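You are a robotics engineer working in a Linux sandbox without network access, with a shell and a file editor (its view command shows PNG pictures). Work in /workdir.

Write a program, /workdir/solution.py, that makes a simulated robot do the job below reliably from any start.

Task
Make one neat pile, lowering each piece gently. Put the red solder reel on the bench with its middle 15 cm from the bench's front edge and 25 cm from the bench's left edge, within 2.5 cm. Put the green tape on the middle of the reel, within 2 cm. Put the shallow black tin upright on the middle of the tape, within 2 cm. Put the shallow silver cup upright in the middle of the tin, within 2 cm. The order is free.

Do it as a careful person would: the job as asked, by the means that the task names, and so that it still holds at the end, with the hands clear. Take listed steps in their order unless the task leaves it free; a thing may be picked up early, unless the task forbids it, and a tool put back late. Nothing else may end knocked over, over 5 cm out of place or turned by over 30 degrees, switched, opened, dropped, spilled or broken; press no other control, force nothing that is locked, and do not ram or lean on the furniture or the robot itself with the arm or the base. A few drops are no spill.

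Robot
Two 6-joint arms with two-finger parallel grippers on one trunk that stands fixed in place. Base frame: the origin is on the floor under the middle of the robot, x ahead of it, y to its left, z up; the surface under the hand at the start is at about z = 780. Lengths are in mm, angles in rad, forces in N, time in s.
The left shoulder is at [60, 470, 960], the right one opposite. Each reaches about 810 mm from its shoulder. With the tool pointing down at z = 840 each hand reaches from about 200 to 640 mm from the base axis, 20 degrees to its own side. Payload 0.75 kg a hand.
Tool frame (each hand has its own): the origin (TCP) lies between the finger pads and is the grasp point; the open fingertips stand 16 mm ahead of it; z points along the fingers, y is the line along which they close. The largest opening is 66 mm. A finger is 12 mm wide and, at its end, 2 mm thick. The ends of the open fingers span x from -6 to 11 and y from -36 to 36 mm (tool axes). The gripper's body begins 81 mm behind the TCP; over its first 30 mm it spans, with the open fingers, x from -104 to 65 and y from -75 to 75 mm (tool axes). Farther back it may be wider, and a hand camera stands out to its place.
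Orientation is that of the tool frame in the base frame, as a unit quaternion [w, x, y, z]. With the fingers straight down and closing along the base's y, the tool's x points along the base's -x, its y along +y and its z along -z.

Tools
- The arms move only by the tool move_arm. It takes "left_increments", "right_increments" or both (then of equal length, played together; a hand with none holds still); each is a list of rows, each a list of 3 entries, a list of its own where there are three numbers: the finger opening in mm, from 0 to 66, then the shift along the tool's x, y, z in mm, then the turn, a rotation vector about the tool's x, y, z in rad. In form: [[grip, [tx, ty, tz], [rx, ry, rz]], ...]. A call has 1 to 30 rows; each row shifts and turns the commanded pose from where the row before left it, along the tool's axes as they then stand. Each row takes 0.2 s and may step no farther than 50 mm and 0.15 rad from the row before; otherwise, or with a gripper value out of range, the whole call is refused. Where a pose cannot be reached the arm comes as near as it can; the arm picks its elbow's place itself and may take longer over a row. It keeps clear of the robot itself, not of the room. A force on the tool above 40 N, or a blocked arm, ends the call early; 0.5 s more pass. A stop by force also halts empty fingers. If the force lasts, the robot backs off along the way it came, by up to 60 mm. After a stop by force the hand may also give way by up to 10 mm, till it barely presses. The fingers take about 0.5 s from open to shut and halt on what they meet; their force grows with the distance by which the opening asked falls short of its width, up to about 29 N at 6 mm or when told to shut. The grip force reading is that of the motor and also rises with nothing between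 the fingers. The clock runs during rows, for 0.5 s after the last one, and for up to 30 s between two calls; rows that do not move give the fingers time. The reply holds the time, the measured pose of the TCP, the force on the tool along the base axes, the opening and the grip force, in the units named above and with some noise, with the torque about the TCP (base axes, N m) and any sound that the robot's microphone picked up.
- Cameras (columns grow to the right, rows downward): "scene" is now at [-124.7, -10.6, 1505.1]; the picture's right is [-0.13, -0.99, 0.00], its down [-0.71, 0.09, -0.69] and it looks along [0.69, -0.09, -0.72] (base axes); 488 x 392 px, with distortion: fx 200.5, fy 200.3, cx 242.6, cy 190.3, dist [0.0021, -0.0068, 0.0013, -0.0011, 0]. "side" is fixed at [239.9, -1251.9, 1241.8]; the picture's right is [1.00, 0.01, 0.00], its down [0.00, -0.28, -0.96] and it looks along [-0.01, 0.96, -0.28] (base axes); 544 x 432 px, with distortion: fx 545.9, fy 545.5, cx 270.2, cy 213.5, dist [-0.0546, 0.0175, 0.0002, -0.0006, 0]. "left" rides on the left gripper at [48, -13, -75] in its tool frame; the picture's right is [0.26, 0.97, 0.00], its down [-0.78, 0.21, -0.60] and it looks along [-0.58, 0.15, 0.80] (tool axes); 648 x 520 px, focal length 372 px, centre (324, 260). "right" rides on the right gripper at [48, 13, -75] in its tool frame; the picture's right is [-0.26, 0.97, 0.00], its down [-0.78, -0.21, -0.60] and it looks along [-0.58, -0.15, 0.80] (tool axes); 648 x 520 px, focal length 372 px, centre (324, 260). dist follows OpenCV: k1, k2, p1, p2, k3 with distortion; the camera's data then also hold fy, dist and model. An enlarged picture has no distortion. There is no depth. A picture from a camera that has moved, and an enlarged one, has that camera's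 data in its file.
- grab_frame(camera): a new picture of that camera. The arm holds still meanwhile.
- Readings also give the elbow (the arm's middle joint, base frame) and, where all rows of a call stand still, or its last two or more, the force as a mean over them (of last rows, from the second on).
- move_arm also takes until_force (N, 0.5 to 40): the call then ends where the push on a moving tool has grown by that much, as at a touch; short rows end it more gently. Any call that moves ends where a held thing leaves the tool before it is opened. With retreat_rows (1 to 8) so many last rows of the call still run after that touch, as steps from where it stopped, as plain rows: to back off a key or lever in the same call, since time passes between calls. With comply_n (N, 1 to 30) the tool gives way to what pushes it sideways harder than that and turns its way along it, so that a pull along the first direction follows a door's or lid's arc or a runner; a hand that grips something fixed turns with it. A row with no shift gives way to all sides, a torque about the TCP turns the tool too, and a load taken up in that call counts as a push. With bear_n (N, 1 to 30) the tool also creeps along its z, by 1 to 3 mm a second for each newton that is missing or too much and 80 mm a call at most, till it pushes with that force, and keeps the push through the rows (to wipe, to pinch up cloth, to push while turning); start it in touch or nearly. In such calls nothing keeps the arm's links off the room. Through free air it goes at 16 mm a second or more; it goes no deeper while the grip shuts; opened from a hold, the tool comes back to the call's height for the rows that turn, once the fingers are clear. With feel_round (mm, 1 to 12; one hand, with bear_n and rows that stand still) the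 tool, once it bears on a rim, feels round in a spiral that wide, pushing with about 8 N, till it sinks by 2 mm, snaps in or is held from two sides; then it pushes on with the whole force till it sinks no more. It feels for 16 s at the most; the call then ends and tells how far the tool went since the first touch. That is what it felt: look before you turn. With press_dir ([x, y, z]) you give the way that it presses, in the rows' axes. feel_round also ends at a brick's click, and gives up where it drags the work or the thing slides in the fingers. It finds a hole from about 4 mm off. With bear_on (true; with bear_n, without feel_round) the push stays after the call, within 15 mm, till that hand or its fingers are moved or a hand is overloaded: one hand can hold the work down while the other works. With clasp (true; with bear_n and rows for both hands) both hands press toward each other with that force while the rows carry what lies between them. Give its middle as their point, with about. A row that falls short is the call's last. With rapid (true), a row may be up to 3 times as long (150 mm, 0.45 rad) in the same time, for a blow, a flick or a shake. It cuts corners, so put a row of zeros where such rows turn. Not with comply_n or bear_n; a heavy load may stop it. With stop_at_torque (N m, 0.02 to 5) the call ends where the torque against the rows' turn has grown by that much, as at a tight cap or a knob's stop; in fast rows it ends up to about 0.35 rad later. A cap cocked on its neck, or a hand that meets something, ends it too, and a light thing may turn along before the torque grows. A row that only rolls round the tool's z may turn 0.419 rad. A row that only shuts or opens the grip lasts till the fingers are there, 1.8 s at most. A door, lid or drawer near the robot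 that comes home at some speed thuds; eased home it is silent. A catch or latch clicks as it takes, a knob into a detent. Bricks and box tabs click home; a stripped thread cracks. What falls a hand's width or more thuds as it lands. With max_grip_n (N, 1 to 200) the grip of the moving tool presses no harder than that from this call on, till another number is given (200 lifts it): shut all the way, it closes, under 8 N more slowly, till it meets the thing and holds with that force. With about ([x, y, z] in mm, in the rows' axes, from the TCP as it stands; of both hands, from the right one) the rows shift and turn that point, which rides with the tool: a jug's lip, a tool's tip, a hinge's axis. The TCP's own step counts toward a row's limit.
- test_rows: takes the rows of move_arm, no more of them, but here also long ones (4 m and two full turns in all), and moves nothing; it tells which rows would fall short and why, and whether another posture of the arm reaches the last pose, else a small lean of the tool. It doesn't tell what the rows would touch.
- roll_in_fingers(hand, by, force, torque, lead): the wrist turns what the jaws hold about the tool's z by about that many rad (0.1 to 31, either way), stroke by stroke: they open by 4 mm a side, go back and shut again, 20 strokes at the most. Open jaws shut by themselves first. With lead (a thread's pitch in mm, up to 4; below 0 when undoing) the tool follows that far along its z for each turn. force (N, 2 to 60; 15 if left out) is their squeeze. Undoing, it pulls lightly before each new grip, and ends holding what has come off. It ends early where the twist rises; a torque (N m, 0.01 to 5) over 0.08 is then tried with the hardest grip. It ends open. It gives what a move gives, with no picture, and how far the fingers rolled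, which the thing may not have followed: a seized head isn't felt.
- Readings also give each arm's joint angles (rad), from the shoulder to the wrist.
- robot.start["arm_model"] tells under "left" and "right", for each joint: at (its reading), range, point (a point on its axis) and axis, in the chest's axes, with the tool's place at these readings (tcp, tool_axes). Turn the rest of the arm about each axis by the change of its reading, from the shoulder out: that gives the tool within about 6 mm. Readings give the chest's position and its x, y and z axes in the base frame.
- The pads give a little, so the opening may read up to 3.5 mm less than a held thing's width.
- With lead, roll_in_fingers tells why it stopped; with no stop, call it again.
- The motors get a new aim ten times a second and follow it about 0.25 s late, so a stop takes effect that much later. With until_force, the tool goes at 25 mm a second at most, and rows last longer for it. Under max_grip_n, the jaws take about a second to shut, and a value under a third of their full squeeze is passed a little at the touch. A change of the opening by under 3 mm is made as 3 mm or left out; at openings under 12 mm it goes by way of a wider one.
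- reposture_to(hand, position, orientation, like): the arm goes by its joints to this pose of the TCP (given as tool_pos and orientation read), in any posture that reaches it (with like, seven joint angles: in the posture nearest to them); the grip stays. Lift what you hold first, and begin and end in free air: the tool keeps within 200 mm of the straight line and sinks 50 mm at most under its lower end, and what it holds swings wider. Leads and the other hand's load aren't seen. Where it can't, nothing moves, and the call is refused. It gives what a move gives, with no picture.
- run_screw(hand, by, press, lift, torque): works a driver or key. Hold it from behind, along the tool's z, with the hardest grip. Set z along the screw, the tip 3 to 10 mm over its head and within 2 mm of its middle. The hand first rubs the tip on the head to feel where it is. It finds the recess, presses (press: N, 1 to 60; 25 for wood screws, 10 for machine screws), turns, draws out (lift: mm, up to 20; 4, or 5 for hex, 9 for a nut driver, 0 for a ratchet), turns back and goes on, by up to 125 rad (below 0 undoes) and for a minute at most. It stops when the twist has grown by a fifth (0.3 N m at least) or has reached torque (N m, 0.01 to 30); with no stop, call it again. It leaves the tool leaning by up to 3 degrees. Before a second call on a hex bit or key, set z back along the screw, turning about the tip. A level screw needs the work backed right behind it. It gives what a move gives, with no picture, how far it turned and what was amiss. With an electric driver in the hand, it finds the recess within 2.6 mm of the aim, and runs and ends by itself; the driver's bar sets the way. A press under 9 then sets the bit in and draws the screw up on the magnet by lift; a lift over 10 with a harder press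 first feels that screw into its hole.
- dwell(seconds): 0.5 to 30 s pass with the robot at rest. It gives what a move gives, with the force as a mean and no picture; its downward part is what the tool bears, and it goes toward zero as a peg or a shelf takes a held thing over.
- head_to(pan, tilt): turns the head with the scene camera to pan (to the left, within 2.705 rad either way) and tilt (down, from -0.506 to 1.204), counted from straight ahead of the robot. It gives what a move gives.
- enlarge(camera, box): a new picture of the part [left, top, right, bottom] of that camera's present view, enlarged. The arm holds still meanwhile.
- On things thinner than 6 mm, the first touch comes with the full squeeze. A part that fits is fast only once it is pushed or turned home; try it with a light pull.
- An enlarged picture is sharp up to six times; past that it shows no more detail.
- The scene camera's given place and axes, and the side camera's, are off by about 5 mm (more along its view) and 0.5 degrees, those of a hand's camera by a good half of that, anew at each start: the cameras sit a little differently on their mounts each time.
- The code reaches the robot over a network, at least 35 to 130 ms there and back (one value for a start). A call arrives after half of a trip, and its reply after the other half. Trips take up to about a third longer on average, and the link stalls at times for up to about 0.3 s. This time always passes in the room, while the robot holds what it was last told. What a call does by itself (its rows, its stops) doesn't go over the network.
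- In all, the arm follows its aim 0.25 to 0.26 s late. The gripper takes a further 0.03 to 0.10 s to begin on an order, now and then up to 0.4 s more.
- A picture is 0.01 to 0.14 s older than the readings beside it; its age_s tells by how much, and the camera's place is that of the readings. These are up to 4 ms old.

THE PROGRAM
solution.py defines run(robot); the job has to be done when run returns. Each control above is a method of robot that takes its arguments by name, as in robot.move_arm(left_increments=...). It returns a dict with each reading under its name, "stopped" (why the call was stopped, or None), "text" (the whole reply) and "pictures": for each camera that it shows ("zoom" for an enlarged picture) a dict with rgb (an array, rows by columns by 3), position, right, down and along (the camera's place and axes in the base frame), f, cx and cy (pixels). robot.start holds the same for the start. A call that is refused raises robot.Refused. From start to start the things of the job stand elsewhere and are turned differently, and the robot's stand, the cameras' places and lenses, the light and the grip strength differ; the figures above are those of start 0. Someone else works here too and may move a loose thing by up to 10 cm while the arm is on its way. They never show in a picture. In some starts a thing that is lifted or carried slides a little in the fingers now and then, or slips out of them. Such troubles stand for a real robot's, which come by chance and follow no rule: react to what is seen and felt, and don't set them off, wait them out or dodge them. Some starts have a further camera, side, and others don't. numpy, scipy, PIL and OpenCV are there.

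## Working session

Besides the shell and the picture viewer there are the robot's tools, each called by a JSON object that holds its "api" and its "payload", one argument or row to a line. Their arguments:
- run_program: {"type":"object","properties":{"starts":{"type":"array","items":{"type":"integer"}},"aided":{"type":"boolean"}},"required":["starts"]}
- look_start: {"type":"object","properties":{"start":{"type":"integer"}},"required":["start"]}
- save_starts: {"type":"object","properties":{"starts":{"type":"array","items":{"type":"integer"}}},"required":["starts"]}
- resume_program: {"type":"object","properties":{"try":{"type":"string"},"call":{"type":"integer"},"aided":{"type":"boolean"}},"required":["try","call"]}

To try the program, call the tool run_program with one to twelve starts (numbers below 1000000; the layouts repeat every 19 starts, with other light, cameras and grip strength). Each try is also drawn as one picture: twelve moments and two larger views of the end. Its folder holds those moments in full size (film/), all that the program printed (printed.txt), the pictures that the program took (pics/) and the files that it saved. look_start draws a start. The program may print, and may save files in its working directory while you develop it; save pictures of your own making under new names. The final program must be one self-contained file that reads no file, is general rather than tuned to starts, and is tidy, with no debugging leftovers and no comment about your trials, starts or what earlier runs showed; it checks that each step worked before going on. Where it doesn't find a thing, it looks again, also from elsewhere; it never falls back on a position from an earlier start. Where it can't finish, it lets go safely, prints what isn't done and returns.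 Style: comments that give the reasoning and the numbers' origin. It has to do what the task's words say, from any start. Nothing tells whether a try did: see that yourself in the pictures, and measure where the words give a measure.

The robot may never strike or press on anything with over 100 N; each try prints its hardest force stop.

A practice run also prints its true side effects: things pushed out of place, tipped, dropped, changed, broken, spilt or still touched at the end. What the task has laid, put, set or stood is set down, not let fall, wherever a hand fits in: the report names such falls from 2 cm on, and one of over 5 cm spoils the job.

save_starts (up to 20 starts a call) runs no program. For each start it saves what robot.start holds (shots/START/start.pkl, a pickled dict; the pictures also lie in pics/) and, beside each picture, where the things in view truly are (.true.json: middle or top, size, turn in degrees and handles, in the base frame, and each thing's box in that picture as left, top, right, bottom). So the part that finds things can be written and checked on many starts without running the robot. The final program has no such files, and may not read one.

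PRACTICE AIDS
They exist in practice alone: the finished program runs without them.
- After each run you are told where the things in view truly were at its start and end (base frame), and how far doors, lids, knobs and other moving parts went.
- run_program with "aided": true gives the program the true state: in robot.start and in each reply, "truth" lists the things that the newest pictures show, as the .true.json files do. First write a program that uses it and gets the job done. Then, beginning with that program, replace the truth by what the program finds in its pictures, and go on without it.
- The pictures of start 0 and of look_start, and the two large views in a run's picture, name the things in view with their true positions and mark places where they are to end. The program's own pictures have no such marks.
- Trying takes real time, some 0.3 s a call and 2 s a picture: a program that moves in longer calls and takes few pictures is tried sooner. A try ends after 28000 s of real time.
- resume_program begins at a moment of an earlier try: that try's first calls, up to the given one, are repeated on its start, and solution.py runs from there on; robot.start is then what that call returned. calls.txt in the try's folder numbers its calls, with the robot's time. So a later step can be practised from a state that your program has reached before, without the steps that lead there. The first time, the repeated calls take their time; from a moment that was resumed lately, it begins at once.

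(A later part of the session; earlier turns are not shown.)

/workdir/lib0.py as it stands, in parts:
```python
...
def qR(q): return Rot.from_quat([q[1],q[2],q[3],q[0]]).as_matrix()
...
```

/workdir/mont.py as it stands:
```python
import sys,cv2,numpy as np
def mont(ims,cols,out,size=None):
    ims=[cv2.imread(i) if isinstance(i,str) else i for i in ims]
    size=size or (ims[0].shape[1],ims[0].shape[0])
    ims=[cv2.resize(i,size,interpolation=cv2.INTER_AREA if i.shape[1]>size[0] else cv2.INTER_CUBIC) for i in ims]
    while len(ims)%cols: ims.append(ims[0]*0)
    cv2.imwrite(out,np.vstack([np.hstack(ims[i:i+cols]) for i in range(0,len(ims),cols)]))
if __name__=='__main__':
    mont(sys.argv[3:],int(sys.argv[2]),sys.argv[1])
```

View /workdir/pics/a.png

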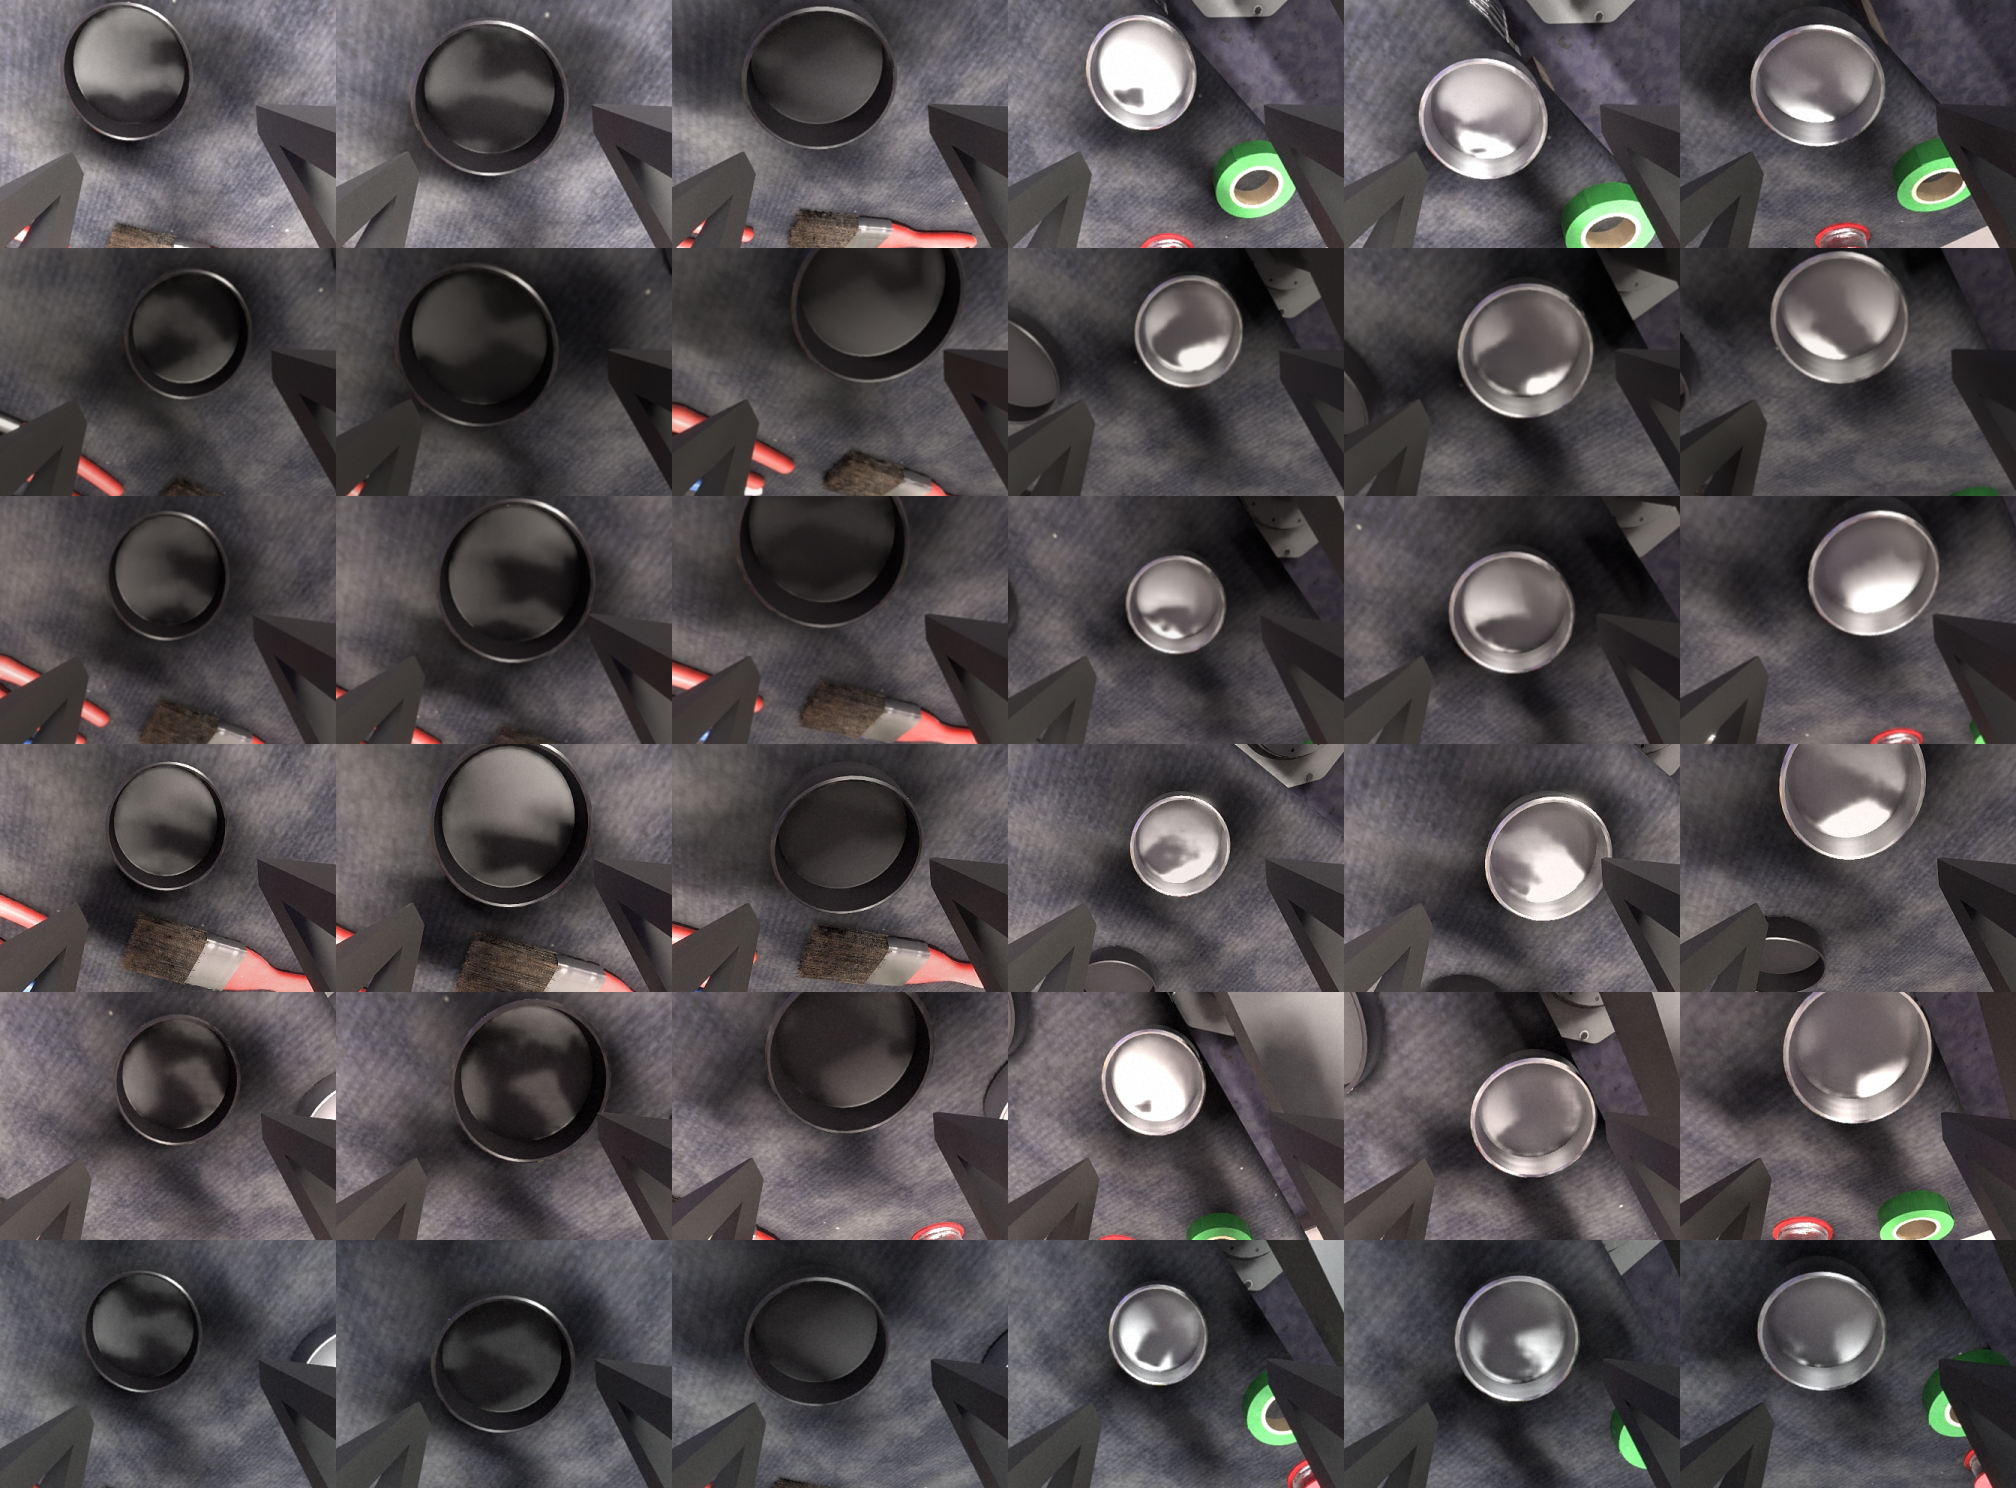

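View /workdir/pics/b.png

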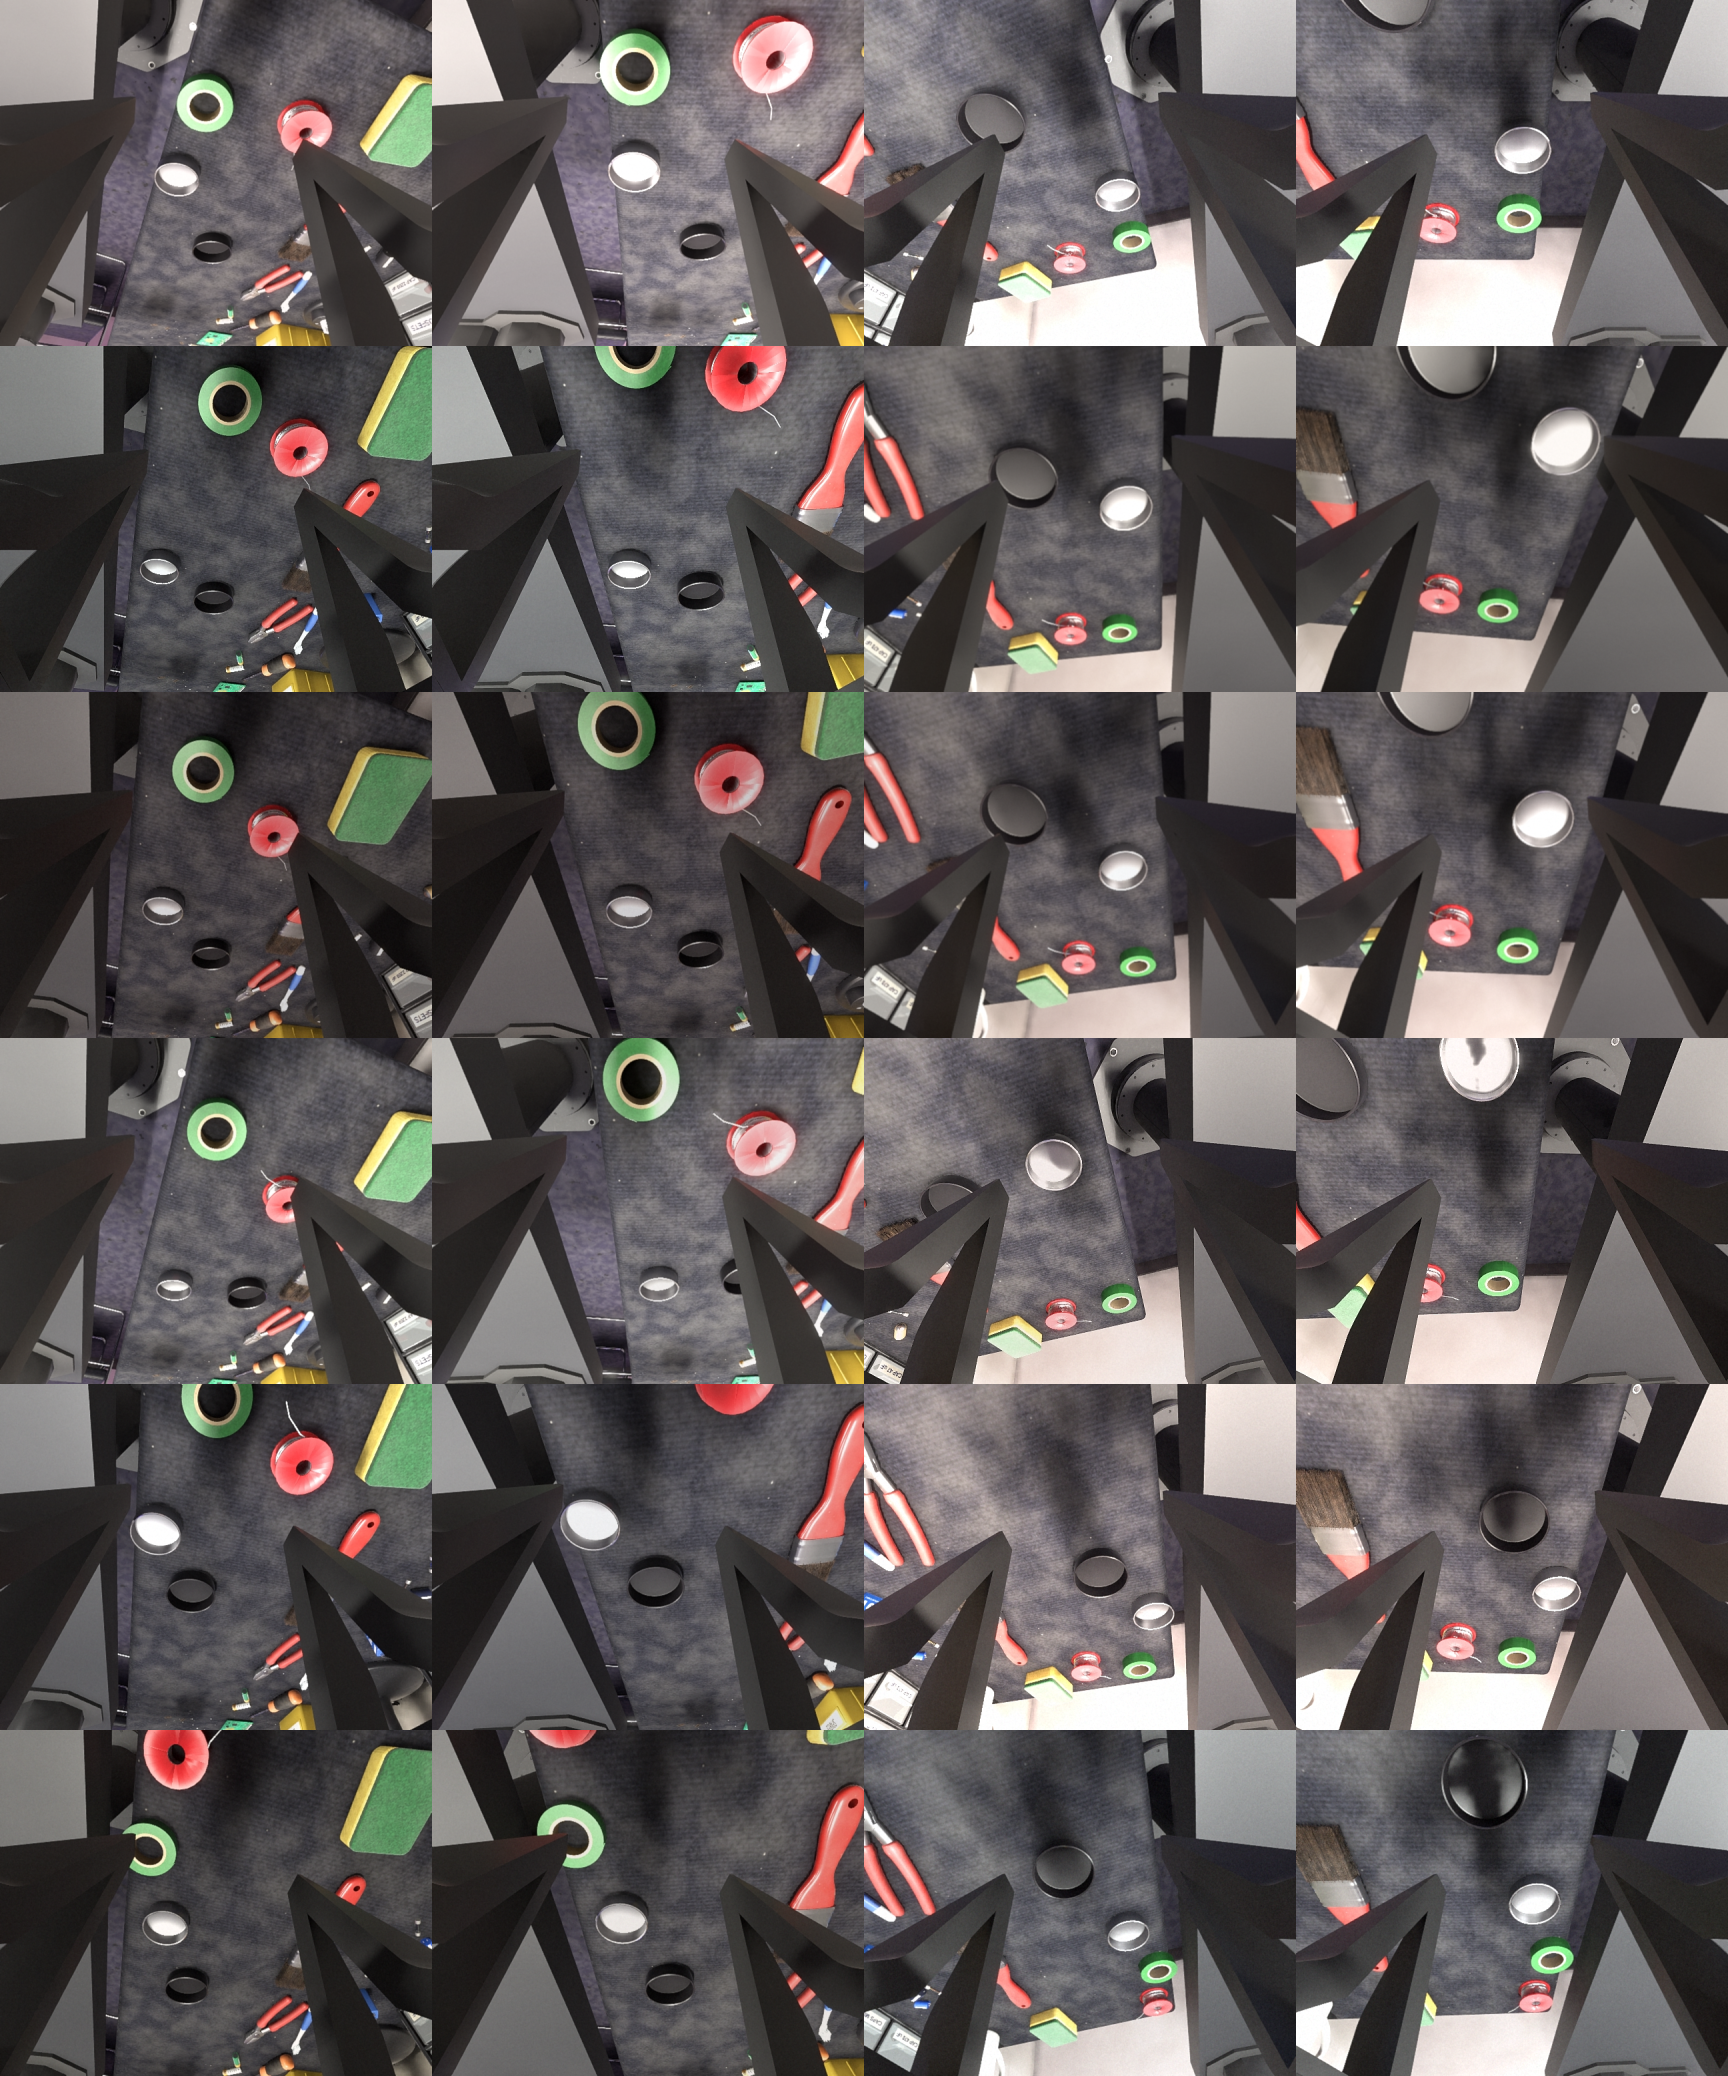

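```bash
cd /workdir; python3 - <<'E'
import pickle,cv2,numpy as np
from mont import mont
a=cv2.imread('runs/003_start0/pics/021_right.png');b=cv2.imread('runs/003_start0/pics/026_right.png')
g=lambda i:(255*(i/255.)**0.6).astype(np.uint8)
mont([g(a[40:290,70:350]),g(b[35:285,180:460])],2,'pics/a.png',(840,750))
st,log=pickle.load(open('runs/004_start1/log.pkl','rb'))
for side in('left','right'):
    acc=0;n=0
    for e in log:
        if e.get('side')==side and 'g' in e:
            i=np.log(e['g']['pictures'][side]['rgb'].astype(np.float32).mean(2)+10)
            m=np.hypot(cv2.Sobel(i,cv2.CV_32F,1,0),cv2.Sobel(i,cv2.CV_32F,0,1));acc=acc+m/(m+.3);n+=1
    cv2.imwrite(f'pics/f_{side}.png',acc/n*300)
    p=st['pictures'][side]
    from lib0 import qR
    R=qR(st[side+'_orientation']);print(p['f'],(R.T@(p['position']-st[side+'_tool_pos'])).round(1),(R.T@np.array([p['right'],p['down'],p['along']]).T).round(3).T)
mont(['pics/f_left.png','pics/f_right.png'],2,'pics/b.png')
for s in range(19):
    st=pickle.load(open(f'shots/{s}/start.pkl','rb'))
    print(s,[(st['pictures'][side]['f'],(qR(st[side+'_orientation']).T@(st['pictures'][side]['position']-st[side+'_tool_pos'])).round(1).tolist(),(qR(st[side+'_orientation']).T@st['pictures'][side]['along']).round(2).tolist()) for side in('left','right')])
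E
```

```text
372.5 [ 48.6 -13.4 -74. ] [[ 0.257  0.967  0.   ]
 [-0.775  0.206 -0.597]
 [-0.578  0.153  0.802]]
372.5 [ 48.2  13.6 -74.5] [[-0.256  0.967  0.   ]
 [-0.776 -0.205 -0.596]
 [-0.577 -0.152  0.803]]
0 [(372.5, [48.8, -13.0, -74.2], [-0.58, 0.15, 0.8]), (372.5, [47.5, 12.2, -74.7], [-0.58, -0.15, 0.8])]
1 [(372.5, [48.6, -13.4, -74.0], [-0.58, 0.15, 0.8]), (372.5, [48.2, 13.6, -74.5], [-0.58, -0.15, 0.8])]
2 [(372.5, [47.6, -12.7, -74.6], [-0.58, 0.15, 0.8]), (372.5, [49.0, 13.3, -74.3], [-0.58, -0.16, 0.8])]
3 [(372.5, [48.0, -13.2, -74.3], [-0.58, 0.15, 0.8]), (372.5, [48.0, 13.2, -74.6], [-0.58, -0.15, 0.8])]
4 [(372.5, [48.0, -12.5, -74.2], [-0.57, 0.15, 0.81]), (372.5, [48.6, 12.5, -74.4], [-0.57, -0.16, 0.8])]
5 [(372.5, [48.1, -12.1, -74.2], [-0.58, 0.15, 0.8]), (372.5, [48.3, 12.1, -74.7], [-0.58, -0.15, 0.8])]
6 [(372.5, [48.9, -12.3, -74.2], [-0.58, 0.15, 0.8]), (372.5, [48.1, 12.3, -74.6], [-0.58, -0.15, 0.8])]
7 [(372.5, [48.3, -12.5, -74.2], [-0.58, 0.15, 0.8]), (372.5, [47.5, 12.4, -74.7], [-0.58, -0.15, 0.8])]
8 [(372.5, [48.5, -13.4, -74.0], [-0.58, 0.15, 0.8]), (372.5, [48.1, 13.2, -74.4], [-0.58, -0.15, 0.8])]
9 [(372.5, [47.7, -13.2, -74.6], [-0.58, 0.15, 0.8]), (372.5, [48.5, 13.1, -74.5], [-0.58, -0.15, 0.8])]
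10 [(372.5, [48.8, -13.2, -74.1], [-0.58, 0.15, 0.8]), (372.5, [47.6, 12.9, -74.5], [-0.58, -0.15, 0.8])]
11 [(372.5, [48.7, -12.8, -74.3], [-0.58, 0.15, 0.8]), (372.5, [47.9, 12.3, -74.7], [-0.58, -0.15, 0.8])]
12 [(372.5, [47.6, -12.5, -74.3], [-0.58, 0.15, 0.8]), (372.5, [48.4, 12.8, -74.5], [-0.58, -0.15, 0.8])]
13 [(372.5, [47.6, -13.0, -74.3], [-0.58, 0.15, 0.8]), (372.5, [48.6, 13.1, -74.6], [-0.58, -0.15, 0.8])]
14 [(372.5, [48.3, -12.9, -74.1], [-0.58, 0.15, 0.8]), (372.5, [48.7, 12.6, -74.6], [-0.58, -0.15, 0.8])]
15 [(372.5, [48.4, -12.4, -74.3], [-0.58, 0.15, 0.8]), (372.5, [47.8, 12.2, -74.2], [-0.58, -0.15, 0.8])]
16 [(372.5, [47.6, -12.2, -72.9], [-0.58, 0.15, 0.8]), (372.5, [47.5, 12.7, -74.6], [-0.58, -0.15, 0.8])]
17 [(372.5, [47.5, -12.8, -74.6], [-0.58, 0.15, 0.8]), (372.5, [48.5, 12.7, -74.7], [-0.58, -0.15, 0.8])]
18 [(372.5, [48.4, -13.5, -74.3], [-0.58, 0.15, 0.8]), (372.5, [47.9, 13.3, -74.7], [-0.58, -0.15, 0.8])][ WARN:0@0.469] global loadsave.cpp:1063 imwrite_ Unsupported depth image for selected encoder is fallbacked to CV_8U.
```

View /workdir/pics/a.png

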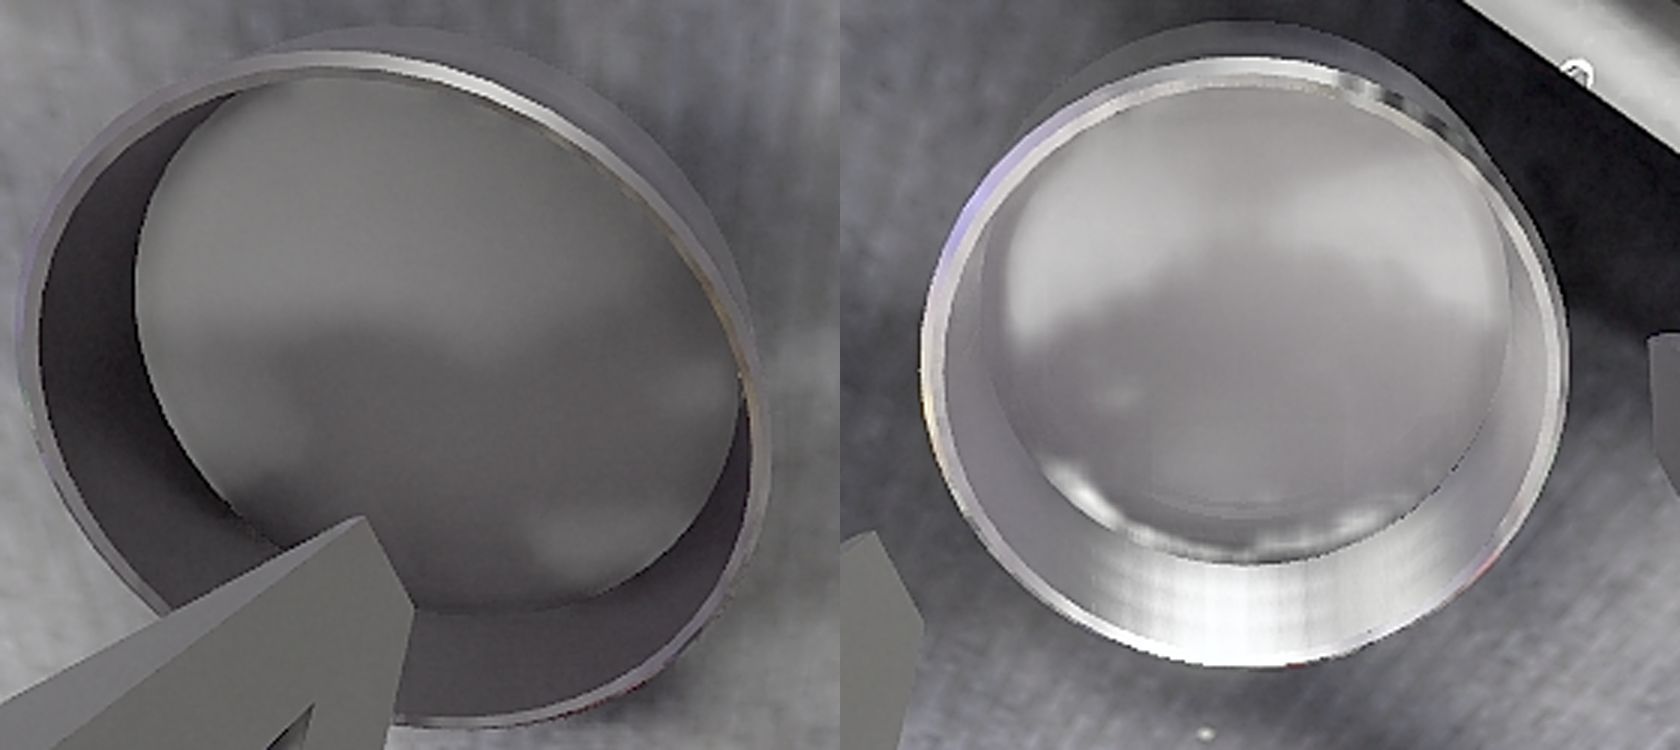

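View /workdir/pics/b.png

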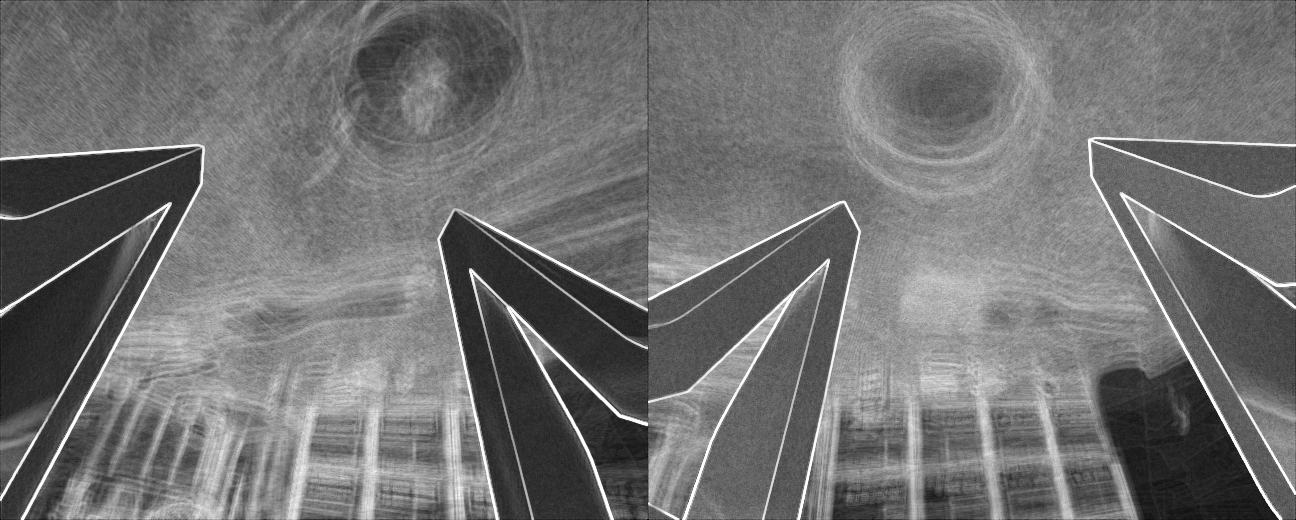

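```bash
cd /workdir; cat > an2.py <<'E'
import pickle,cv2,numpy as np
from lib0 import qR
from scipy.ndimage import map_coordinates as mc
from scipy.optimize import least_squares
np.set_printoptions(suppress=True,linewidth=200,precision=2)
def mount(side):
    s=-1 if side=='left' else 1
    r=np.array([-s*.2565,.9665,0]);a=np.array([-.5775,-s*.153,.802]);r/=np.linalg.norm(r);a-=r*(a@r);a/=np.linalg.norm(a)
    return np.array([48.2,s*12.8,-74.4]),np.array([r,np.cross(a,r),a]).T
def bp(side,uv,y):
    c,R=mount(side);d=R@np.array([(uv[0]-324)/372.5,(uv[1]-260)/372.5,1]);return c+d*(y-c[1])/d[1]
for uv in((204,147),(202,184),(22,520),(30,215),(171,204),(0,158)):print(bp('left',uv,-33))
for uv in((457,209),(439,239),(497,520),(630,341),(470,269),(648,309)):print(bp('left',uv,33))
for uv in((844,202),(860,232),(798,520),(665,324),(829,260)):print(bp('right',(uv[0]-648,uv[1]),-33))
for uv in((1089,139),(1092,177),(1282,520),(1250,193),(1121,194)):print(bp('right',(uv[0]-648,uv[1]),33))
G={}
for s in (1,2,4,6,10,13):
  st,log=pickle.load(open(f'runs/004_start{s}/log.pkl','rb'))
  for side in('left','right'):
    acc=0;n=0;ms=[]
    for e in log:
        if e.get('side')==side and 'g' in e:
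            p=e['g']['pictures'][side]
            i=np.log(p['rgb'].astype(np.float32).mean(2)+10)
            m=np.hypot(cv2.Sobel(i,cv2.CV_32F,1,0),cv2.Sobel(i,cv2.CV_32F,0,1));acc=acc+m/(m+1);n+=1
            R=qR(e['g'][side+'_orientation']);ms.append(np.c_[R.T@(p['position']-e['g'][side+'_tool_pos']),R.T@np.array([p['right'],p['down'],p['along']]).T])
    G[s,side]=(acc/n,np.mean(ms,0),e['g'][side+'_width'] if 'g' in e else 66)
    print(s,side,np.mean(ms,0)[:,0],np.std(ms,0)[:,0],np.mean(ms,0)[:,3]*100)
pickle.dump(G,open('G.pkl','wb'))
E
python3 an2.py
```

```text
[  9.28 -33.    15.65]
[ -1.32 -33.    16.5 ]
[ -6.84 -33.   -58.42]
[ 26.35 -33.   -46.57]
[  6.56 -33.    -8.82]
[ 32.22 -33.   -48.18]
[11.21 33.   11.69]
[ 0.89 33.   12.57]
[-13.17  33.   -50.76]
[ 23.49  33.   -43.37]
[ 5.93 33.   -7.24]
[ 27.73  33.   -41.95]
[ 10.96 -33.    16.02]
[  0.94 -33.    16.14]
[-12.92 -33.   -50.84]
[ 24.99 -33.   -41.89]
[  6.36 -33.    -4.34]
[10.42 33.   18.24]
[-0.06 33.   18.2 ]
[ -4.81  33.   -59.08]
[ 27.19  33.   -44.04]
[ 7.57 33.   -6.44]Traceback (most recent call last):
  File "/workdir/an2.py", line 26, in <module>
    R=qR(e['g'][side+'_orientation']);ms.append(np.c_[R.T@(p['position']-e['g'][side+'_tool_pos']),R.T@np.array([p['right'],p['down'],p['along']]).T])
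         ~~~~~~^^^^^^^^^^^^^^^^^^^^^
KeyError: 'left_orientation'
```

```bash
cd /workdir; sed -i "s/e\['g'\]\[side+'_/e['r'][side+'_/g" an2.py; python3 an2.py | tail -12; python3 -c "
import pickle
st,log=pickle.load(open('runs/004_start1/log.pkl','rb'))
e=[e for e in log if e.get('side') and 'g' in e][0]
print(e['g'].keys(),e['g']['text'],e['r'].keys())"
```

```text
1 left [ 47.74 -13.25 -74.17] [0.16 0.26 0.21] [-57.63  15.27  80.29]
1 right [ 47.65  13.02 -74.54] [0.18 0.3  0.17] [-57.63 -15.24  80.29]
2 left [ 47.72 -12.45 -74.22] [0.17 0.23 0.17] [-57.71  15.07  80.27]
2 right [ 48.28  13.38 -74.56] [0.22 0.11 0.15] [-57.58 -15.45  80.28]
4 left [ 48.59 -12.22 -74.37] [0.2  0.19 0.16] [-57.63  15.17  80.31]
4 right [ 48.81  12.81 -74.7 ] [0.18 0.27 0.19] [-57.54 -15.15  80.37]
6 left [ 48.77 -13.06 -74.46] [0.19 0.19 0.16] [-57.78  15.25  80.18]
6 right [ 48.11  12.3  -74.61] [0.24 0.16 0.15] [-57.6  -15.33  80.3 ]
10 left [ 48.43 -13.47 -74.32] [0.27 0.22 0.17] [-57.62  15.26  80.29]
10 right [ 47.8   12.22 -74.53] [0.22 0.17 0.14] [-57.72 -15.26  80.22]
13 left [ 47.76 -12.62 -74.25] [0.17 0.19 0.14] [-57.73  15.29  80.21]
13 right [ 48.02  13.29 -74.59] [0.19 0.23 0.18] [-57.68 -15.31  80.24]
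dict_keys(['stopped', 'text', 'taken', 'truth', 'pictures']) taken dict_keys(['stopped', 'text', 't', 'left_tool_pos', 'left_orientation', 'left_contact_force', 'left_mean force', 'left_torque', 'left_width', 'left_gripper_force', 'left_joint angles', 'left_elbow', 'right_tool_pos', 'right_orientation', 'right_contact_force', 'right_mean force', 'right_torque', 'right_width', 'right_gripper_force', 'right_joint angles', 'right_elbow', "left joints allow a turn about the tool's z of", 'chest position', 'chest axes', 'head pan, tilt', 'truth', 'pictures'])
```

```bash
cd /workdir; cat > an3.py <<'E'
import pickle,cv2,numpy as np
from scipy.ndimage import map_coordinates as mc, gaussian_filter as gf
from scipy.optimize import least_squares,minimize
from scipy.spatial.transform import Rotation as Rot
np.set_printoptions(suppress=True,linewidth=200,precision=2)
G=pickle.load(open('G.pkl','rb'))
# segments as seen in the left camera (mirrored for the right one): near finger, far finger
seg={(-1,'out'):((190,147),(20,157)),(-1,'near'):((180,156),(50,207)),(-1,'tip'):((204,153),(202,178)),(-1,'far'):((197,194),(60,450)),
     (1,'out'):((470,216),(630,300)),(1,'near'):((490,234),(600,318)),(1,'tip'):((454,214),(442,234)),(1,'far'):((441,250),(485,460))}
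obs=[]
t=np.linspace(0,1,60)[:,None]
for (s,side),(g,m,_) in G.items():
    if side=='right': g=g[:,::-1].copy()
    gb=gf(g,1.0)
    best=max(((sum(mc(gb,(np.array(a)+t*(np.array(b)-a)+[dx,dy])[:,::-1].T,order=1).mean() for (k,n),(a,b) in seg.items() if k==f and n in('tip','far')),f,dx,dy) for f in (-1,) for dx in range(-30,31) for dy in range(-30,31)))
    for f in(-1,1):
        _,dx,dy=max((sum(mc(gf_,(np.array(a)+t*(np.array(b)-a)+[dx,dy])[:,::-1].T,order=1).mean() for (k,n),(a,b) in seg.items() if k==f),dx,dy) for gf_ in [gf(g,2.5)] for dx in range(-30,31,2) for dy in range(-30,31,2))
        for (k,n),(a,b) in seg.items():
            if k!=f: continue
            a=np.array(a)+[dx,dy];b=np.array(b)+[dx,dy];d=(b-a)/np.linalg.norm(b-a);nn=np.array([-d[1],d[0]])
            sc=lambda o:-mc(gb,(a+nn*o[0]+t*(b+nn*o[1]-a-nn*o[0]))[:,::-1].T,order=1).mean()
            R=6 if n=='tip' else 14
            o=min(((i,j) for i in range(-6,7) for j in range(-R,R+1)),key=sc);o=minimize(sc,np.array(o)+.1,method='Nelder-Mead').x
            pts=np.array([a+nn*o[0],b+nn*o[1]],float)
            if side=='right': pts[:,0]=647-pts[:,0]
            obs.append((s,side,f if side=='left' else -f,n,pts,-sc(o)))
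pickle.dump(obs,open('obs.pkl','wb'))
keys=list(G)
def model(x):
    A,B=x[0:3],x[3:6];A1=np.r_[x[6:8],-40];B1=np.r_[x[8:10],-40];A2=np.r_[x[10:12],-40];A0=A+[0,x[12],0]
    return dict(tip=(A,B),near=(A,A1),far=(B,B1),out=(A0,A2))
def res(x):
    M=model(x);r=[]
    for s,side,f,n,pts,w in obs:
        i=keys.index((s,side));e=x[13+6*i:19+6*i];m=G[s,side][1]
        c=np.array([48.2,-12.8 if side=='left' else 12.8,-74.4])+e[:3];R=Rot.from_rotvec(e[3:]).as_matrix()@m[:,1:]
        P=[(np.array([p[0],f*(33+p[1]),p[2]])-c)@R for p in M[n]];u=[np.array([323.5,259.5])+372.5*p[:2]/p[2] for p in P]
        d=(u[1]-u[0])/np.linalg.norm(u[1]-u[0]);r+=list((pts-u[0])@[-d[1],d[0]]/.3)
    e=x[13:].reshape(-1,6)
    return np.r_[r,(e/[2,2,2,.005,.005,.005]).ravel(),x[1]/.2]
x=np.r_[10,0,16,0,0,16,25,0,-8,0,25,15,.5,np.zeros(72)]
o=least_squares(res,x,loss='soft_l1');print(model(o.x));e=o.x[13:].reshape(-1,6);e[:,3:]*=57.3;print(e);print(np.abs(o.fun[:192]*.3).mean())
E
python3 an3.py
```

```text
{'tip': (array([ 7.74, -0.02, 16.21]), array([-2.  , -0.24, 15.66])), 'near': (array([ 7.74, -0.02, 16.21]), array([ 18.49,   5.93, -40.  ])), 'far': (array([-2.  , -0.24, 15.66]), array([-21.3 ,   4.96, -40.  ])), 'out': (array([ 7.74,  1.66, 16.21]), array([ 19.49,  24.51, -40.  ]))}
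[[-2.37  0.17  2.37  0.22 -0.06  0.16]
 [-3.36 -0.32 -0.94 -0.25  0.16 -0.08]
 [ 0.79 -3.9  -3.34  0.03  0.25  0.06]
 [-5.09 -3.08  4.33  0.17  0.1  -0.19]
 [-1.09  1.04  1.63  0.05 -0.13 -0.16]
 [ 2.6   1.07 -3.36  0.3  -0.2  -0.43]
 [-1.76  0.16  1.82 -0.01 -0.08 -0.03]
 [ 0.63  0.01 -1.02 -0.02 -0.2   0.01]
 [ 0.55  2.33 -0.17  0.45 -0.11 -0.29]
 [ 2.02 -0.56  0.37  0.01  0.29  0.26]
 [ 1.01  0.18  0.7   0.22 -0.11 -0.04]
 [ 2.72  0.34 -2.73  0.54  0.2   0.19]]
0.11431654228948718
```

```bash
cd /workdir; cat > v0.py <<'E'
import numpy as np,cv2
from scipy.spatial.transform import Rotation as Rot
from scipy.ndimage import uniform_filter1d
def turn(v): return Rot.from_rotvec(v).as_matrix()
class View:
    def __init__(s,p):
        s.rgb=p['rgb'];s.pos=np.array(p['position'],float)
        s.R=Rot.from_matrix(np.array([p['right'],p['down'],p['along']]).T).as_matrix()
        s.f=p['f'];s.c=np.array([p['cx'],p['cy']])-.5
        L=cv2.GaussianBlur(np.log(s.rgb.astype(np.float32)+15),(0,0),.8)
        s.gx=cv2.Sobel(L,-1,1,0,scale=1/8);s.gy=cv2.Sobel(L,-1,0,1,scale=1/8)
        s.ok=np.zeros(s.rgb.shape[:2],np.float32);s.ok[3:-3,3:-3]=1
    def project(s,P):
        d=(P-s.pos)@s.R
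        return s.c+s.f*d[...,:2]/np.maximum(d[...,2:],1)
    def hit(s,uv,z):
        d=np.concatenate([(uv-s.c)/s.f,np.ones_like(uv[...,:1])],-1)@s.R.T
        return s.pos+d*(z-s.pos[2])/d[...,2:]
def samp(im,uv): return cv2.remap(im,uv.astype(np.float32),None,cv2.INTER_LINEAR)
def frame(n):
    a=np.cross([0,0,1.],n);sn=np.linalg.norm(a)
    return turn(a/sn*np.arctan2(sn,n[2])) if sn>1e-9 else np.eye(3)
TH=np.linspace(0,2*np.pi,120,endpoint=False);U=np.c_[np.cos(TH),np.sin(TH),0*TH]
def pts(circles,c,n):
    F=frame(n)
    return np.array([c+(r*U+[0,0,h])@F.T for r,h in circles])
def visible(v,P,solids,c,n):
    F=frame(n);Q=(P-c)@F;C=(v.pos-c)@F;ok=np.ones(P.shape[:-1],bool)
    d=(C-Q);d/=d[...,2:]
    for t in (1,3,6,10,14,17,19,20,21,23,26,27):
        X=Q+d*t;r=np.hypot(X[...,0],X[...,1])
        for ri,ro,h0,h1 in solids: ok&=~((r>ri+.05)&(r<ro-.05)&(X[...,2]>h0)&(X[...,2]<h1))
    for ri,ro,h0,h1 in solids:
        if ri>0:
            X=Q+d*(h1-Q[...,2:]);ok&=~((Q[...,2]<h1-1)&(np.hypot(Q[...,0],Q[...,1])<ri+.05)&(np.hypot(X[...,0],X[...,1])>ri-.7))
    return ok
def profiles(v,uv,T):
    t=np.roll(uv,-1,1)-np.roll(uv,1,1);t/=np.linalg.norm(t,axis=-1,keepdims=True)+1e-9
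    nn=np.stack([t[...,1],-t[...,0]],-1);off=np.arange(-T,T+.01,.5)
    X=(uv[:,:,None]+nn[:,:,None]*off[:,None]).reshape(-1,len(off),2)
    gx=samp(v.gx,X);gy=samp(v.gy,X);N=nn.reshape(-1,1,2)
    a=gx*N[...,:1]+gy*N[...,1:];b=gx*N[...,1:]-gy*N[...,:1]
    a=uniform_filter1d(a.reshape(*uv.shape[:2],-1,3),3,axis=1,mode='wrap').reshape(a.shape)
    a=(a*a).mean(-1);b=(b*b).mean(-1)
    w=a/(a+4*b+.02**2)
    pk=np.zeros_like(w);pk[:,1:-1]=(a[:,1:-1]>a[:,:-2])&(a[:,1:-1]>=a[:,2:])
    return nn.reshape(-1,2),off,w*pk*(samp(v.ok,X)>.99)
def fit(v,circles,solids,c,n,prior=(30,30,8,.1,.1),sig=(4,2.5,1.5,.9,.5,.35),free_r=False):
    """c: middle of the top"""
    circles=np.array(circles,float)
    x=np.r_[c,n[:2]/n[2],np.zeros(len(circles))];x0=x.copy();W=np.diag(1/np.r_[prior,[1.5 if free_r else 1e-4]*len(circles)]**2)
    def P(x):
        n=np.r_[x[3:5],1];n/=np.linalg.norm(n);cc=circles.copy();cc[:,0]+=x[5:]
        return pts(cc,x[:3],n),n
    k=v.f/((c-v.pos)@v.R[:,2])
    for s in sig:
        s=max(s*k,.8)
        X,n=P(x);uv=v.project(X);vis=visible(v,pts(circles,x[:3],n),solids,x[:3],n).ravel()&(samp(v.ok,uv)>.99).ravel()
        nn,off,w=profiles(v,uv,np.ceil(3*s+1))
        J=np.array([((v.project(P(x+1e-3*e)[0])-uv).reshape(-1,2)*nn).sum(1)*1e3 for e in np.eye(len(x))]).T
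        d=np.zeros(len(x))
        for it in range(8):
            g=w*np.exp(-.5*((off-(J@d)[:,None])/s)**2);m=g.sum(1)+1e-9;t=(g@off)/m
            wt=vis*m/(m+.5)/s**2/3
            H=J.T@(J*wt[:,None])+W
            d=np.linalg.solve(H,J.T@(wt*t)-W@(x-x0))
        x=x+d
    sc=(np.minimum(g.max(1),1)*vis).reshape(len(circles),-1).sum(1)/np.maximum(vis.reshape(len(circles),-1).sum(1),1)
    return x[:3],P(x)[1],sc,x[5:],np.sqrt(np.diag(np.linalg.inv(H)))
def coarse(v,circles,c,half,mm=1.):
    rmax=max(r for r,h in circles);g=np.arange(-half-rmax-4,half+rmax+4,mm)
    X=np.stack([*np.meshgrid(c[0]+g,c[1]+g),np.full((len(g),)*2,c[2])],-1);uv=v.project(X)
    k=v.f/((c-v.pos)@v.R[:,2])
    L=samp(cv2.GaussianBlur(np.log(v.rgb.astype(np.float32)+15),(0,0),max(.5,.6*k*mm)),uv)
    G=cv2.Sobel(L,-1,1,0,scale=1/8)+1j*cv2.Sobel(L,-1,0,1,scale=1/8)
    Z=(G*G).mean(-1);Z=Z/((abs(G)**2).mean(-1)+.04**2)*cv2.erode(samp(v.ok,uv),np.ones((3,3)))
    kk=np.arange(-np.ceil(rmax/mm)-4,np.ceil(rmax/mm)+5)*mm;K=kk[None]+1j*kk[:,None];best=None
    for sc in(.94,.97,1,1.03,1.06):
        ker=sum(np.exp(-.5*((abs(K)-r*sc)/1.)**2) for r,h in circles if h==0);ker=ker/ker.sum()*np.exp(2j*np.angle(K))
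        S=cv2.filter2D(Z.real.astype(np.float32),-1,ker.real,borderType=0)+cv2.filter2D(Z.imag.astype(np.float32),-1,ker.imag,borderType=0)
        i=np.unravel_index(S.argmax(),S.shape)
        if best is None or S[i]>best[0]: best=(S[i],v.pos+(X[i]-v.pos)/sc)
    return best
M={'reel of solder wire':([(27.5,0),(7,0),(27.5,-26)],[(7,27.5,-2,0),(7,24,-26,0)],28),
   'insulating tape':([(31,0),(20,0),(17,0),(17,-19),(31,-19)],[(17,31,-19,0)],19),
   'black parts tin':([(36,0),(34.5,0),(34.5,-20.5),(36,-22)],[(34.5,36,-22,0)],22),
   'tip cleaner cup':([(31,0),(29,0),(29,-20),(31,-22)],[(29,31,-22,0)],22)}
def truepos(t):
    c=np.array(t['centre'],float);c[2]=t['foot_top_z'][1]
    if 'reel' in t['name']: c-=turn([0,0,np.radians(t['yaw'])])@[10.3,7.3,0]
    return c
def draw(v,circles,solids,c,n,z=3,half=None):
    X=pts(circles,c,n);uv=v.project(X);vis=visible(v,X,solids,c,n)
    m=v.project(c);h=half or int(np.abs(uv-m).max()*1.2);z=450/(2*h)
    A=np.array([[z,0,225-z*m[0]],[0,z,225-z*m[1]]]);im=cv2.warpAffine((255*(v.rgb[...,::-1]/255.)**.7).astype(np.uint8),A,(450,450),flags=cv2.INTER_CUBIC)
    for p in uv[:,::2][vis[:,::2]]: cv2.circle(im,tuple(np.round((A[:,:2]@p+A[:,2])*8).astype(int)),6,(0,255,255),-1,cv2.LINE_AA,3)
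    return im
E
cat > an4.py <<'E'
import pickle
from v0 import *
from mont import mont
np.set_printoptions(suppress=True,linewidth=200,precision=2)
ims=[];up=np.array([0,0,1.])
for n,(C,S,H) in M.items():
  for s in (1,2,4,6,10,13):
    st,log=pickle.load(open(f'runs/004_start{s}/log.pkl','rb'))
    T={t['name']:t for t in log[0]['g']['truth']}
    e=[e for e in log if e['tag']=='zoom '+n][0];v=View(e['g']['pictures']['zoom'])
    c0=truepos(T[n]);q,c=coarse(v,C,c0,40);c=v.hit(v.project(c),c0[2])
    c,nn,sc,dr,sd=fit(v,C,S,c,up,prior=(30,30,.01,1e-3,1e-3),sig=(2,1.2,.7))
    c,nn,sc,dr,sd=fit(v,C,S,c,up,prior=(30,30,.01,1e-3,1e-3),sig=(.7,.5,.35),free_r=True)
    print(n[:8],s,round(q,2),c-c0,sc,np.array(C)[:,0]+dr)
    if s in(1,4): ims.append(draw(v,np.array(C)+np.c_[dr,0*dr],S,c,nn))
mont(ims,4,'pics/a.png')
E
python3 an4.py
```

```text
Traceback (most recent call last):
  File "/workdir/an4.py", line 9, in <module>
    T={t['name']:t for t in log[0]['g']['truth']}
                            ~~~~~~^^^^^
KeyError: 'g'
```

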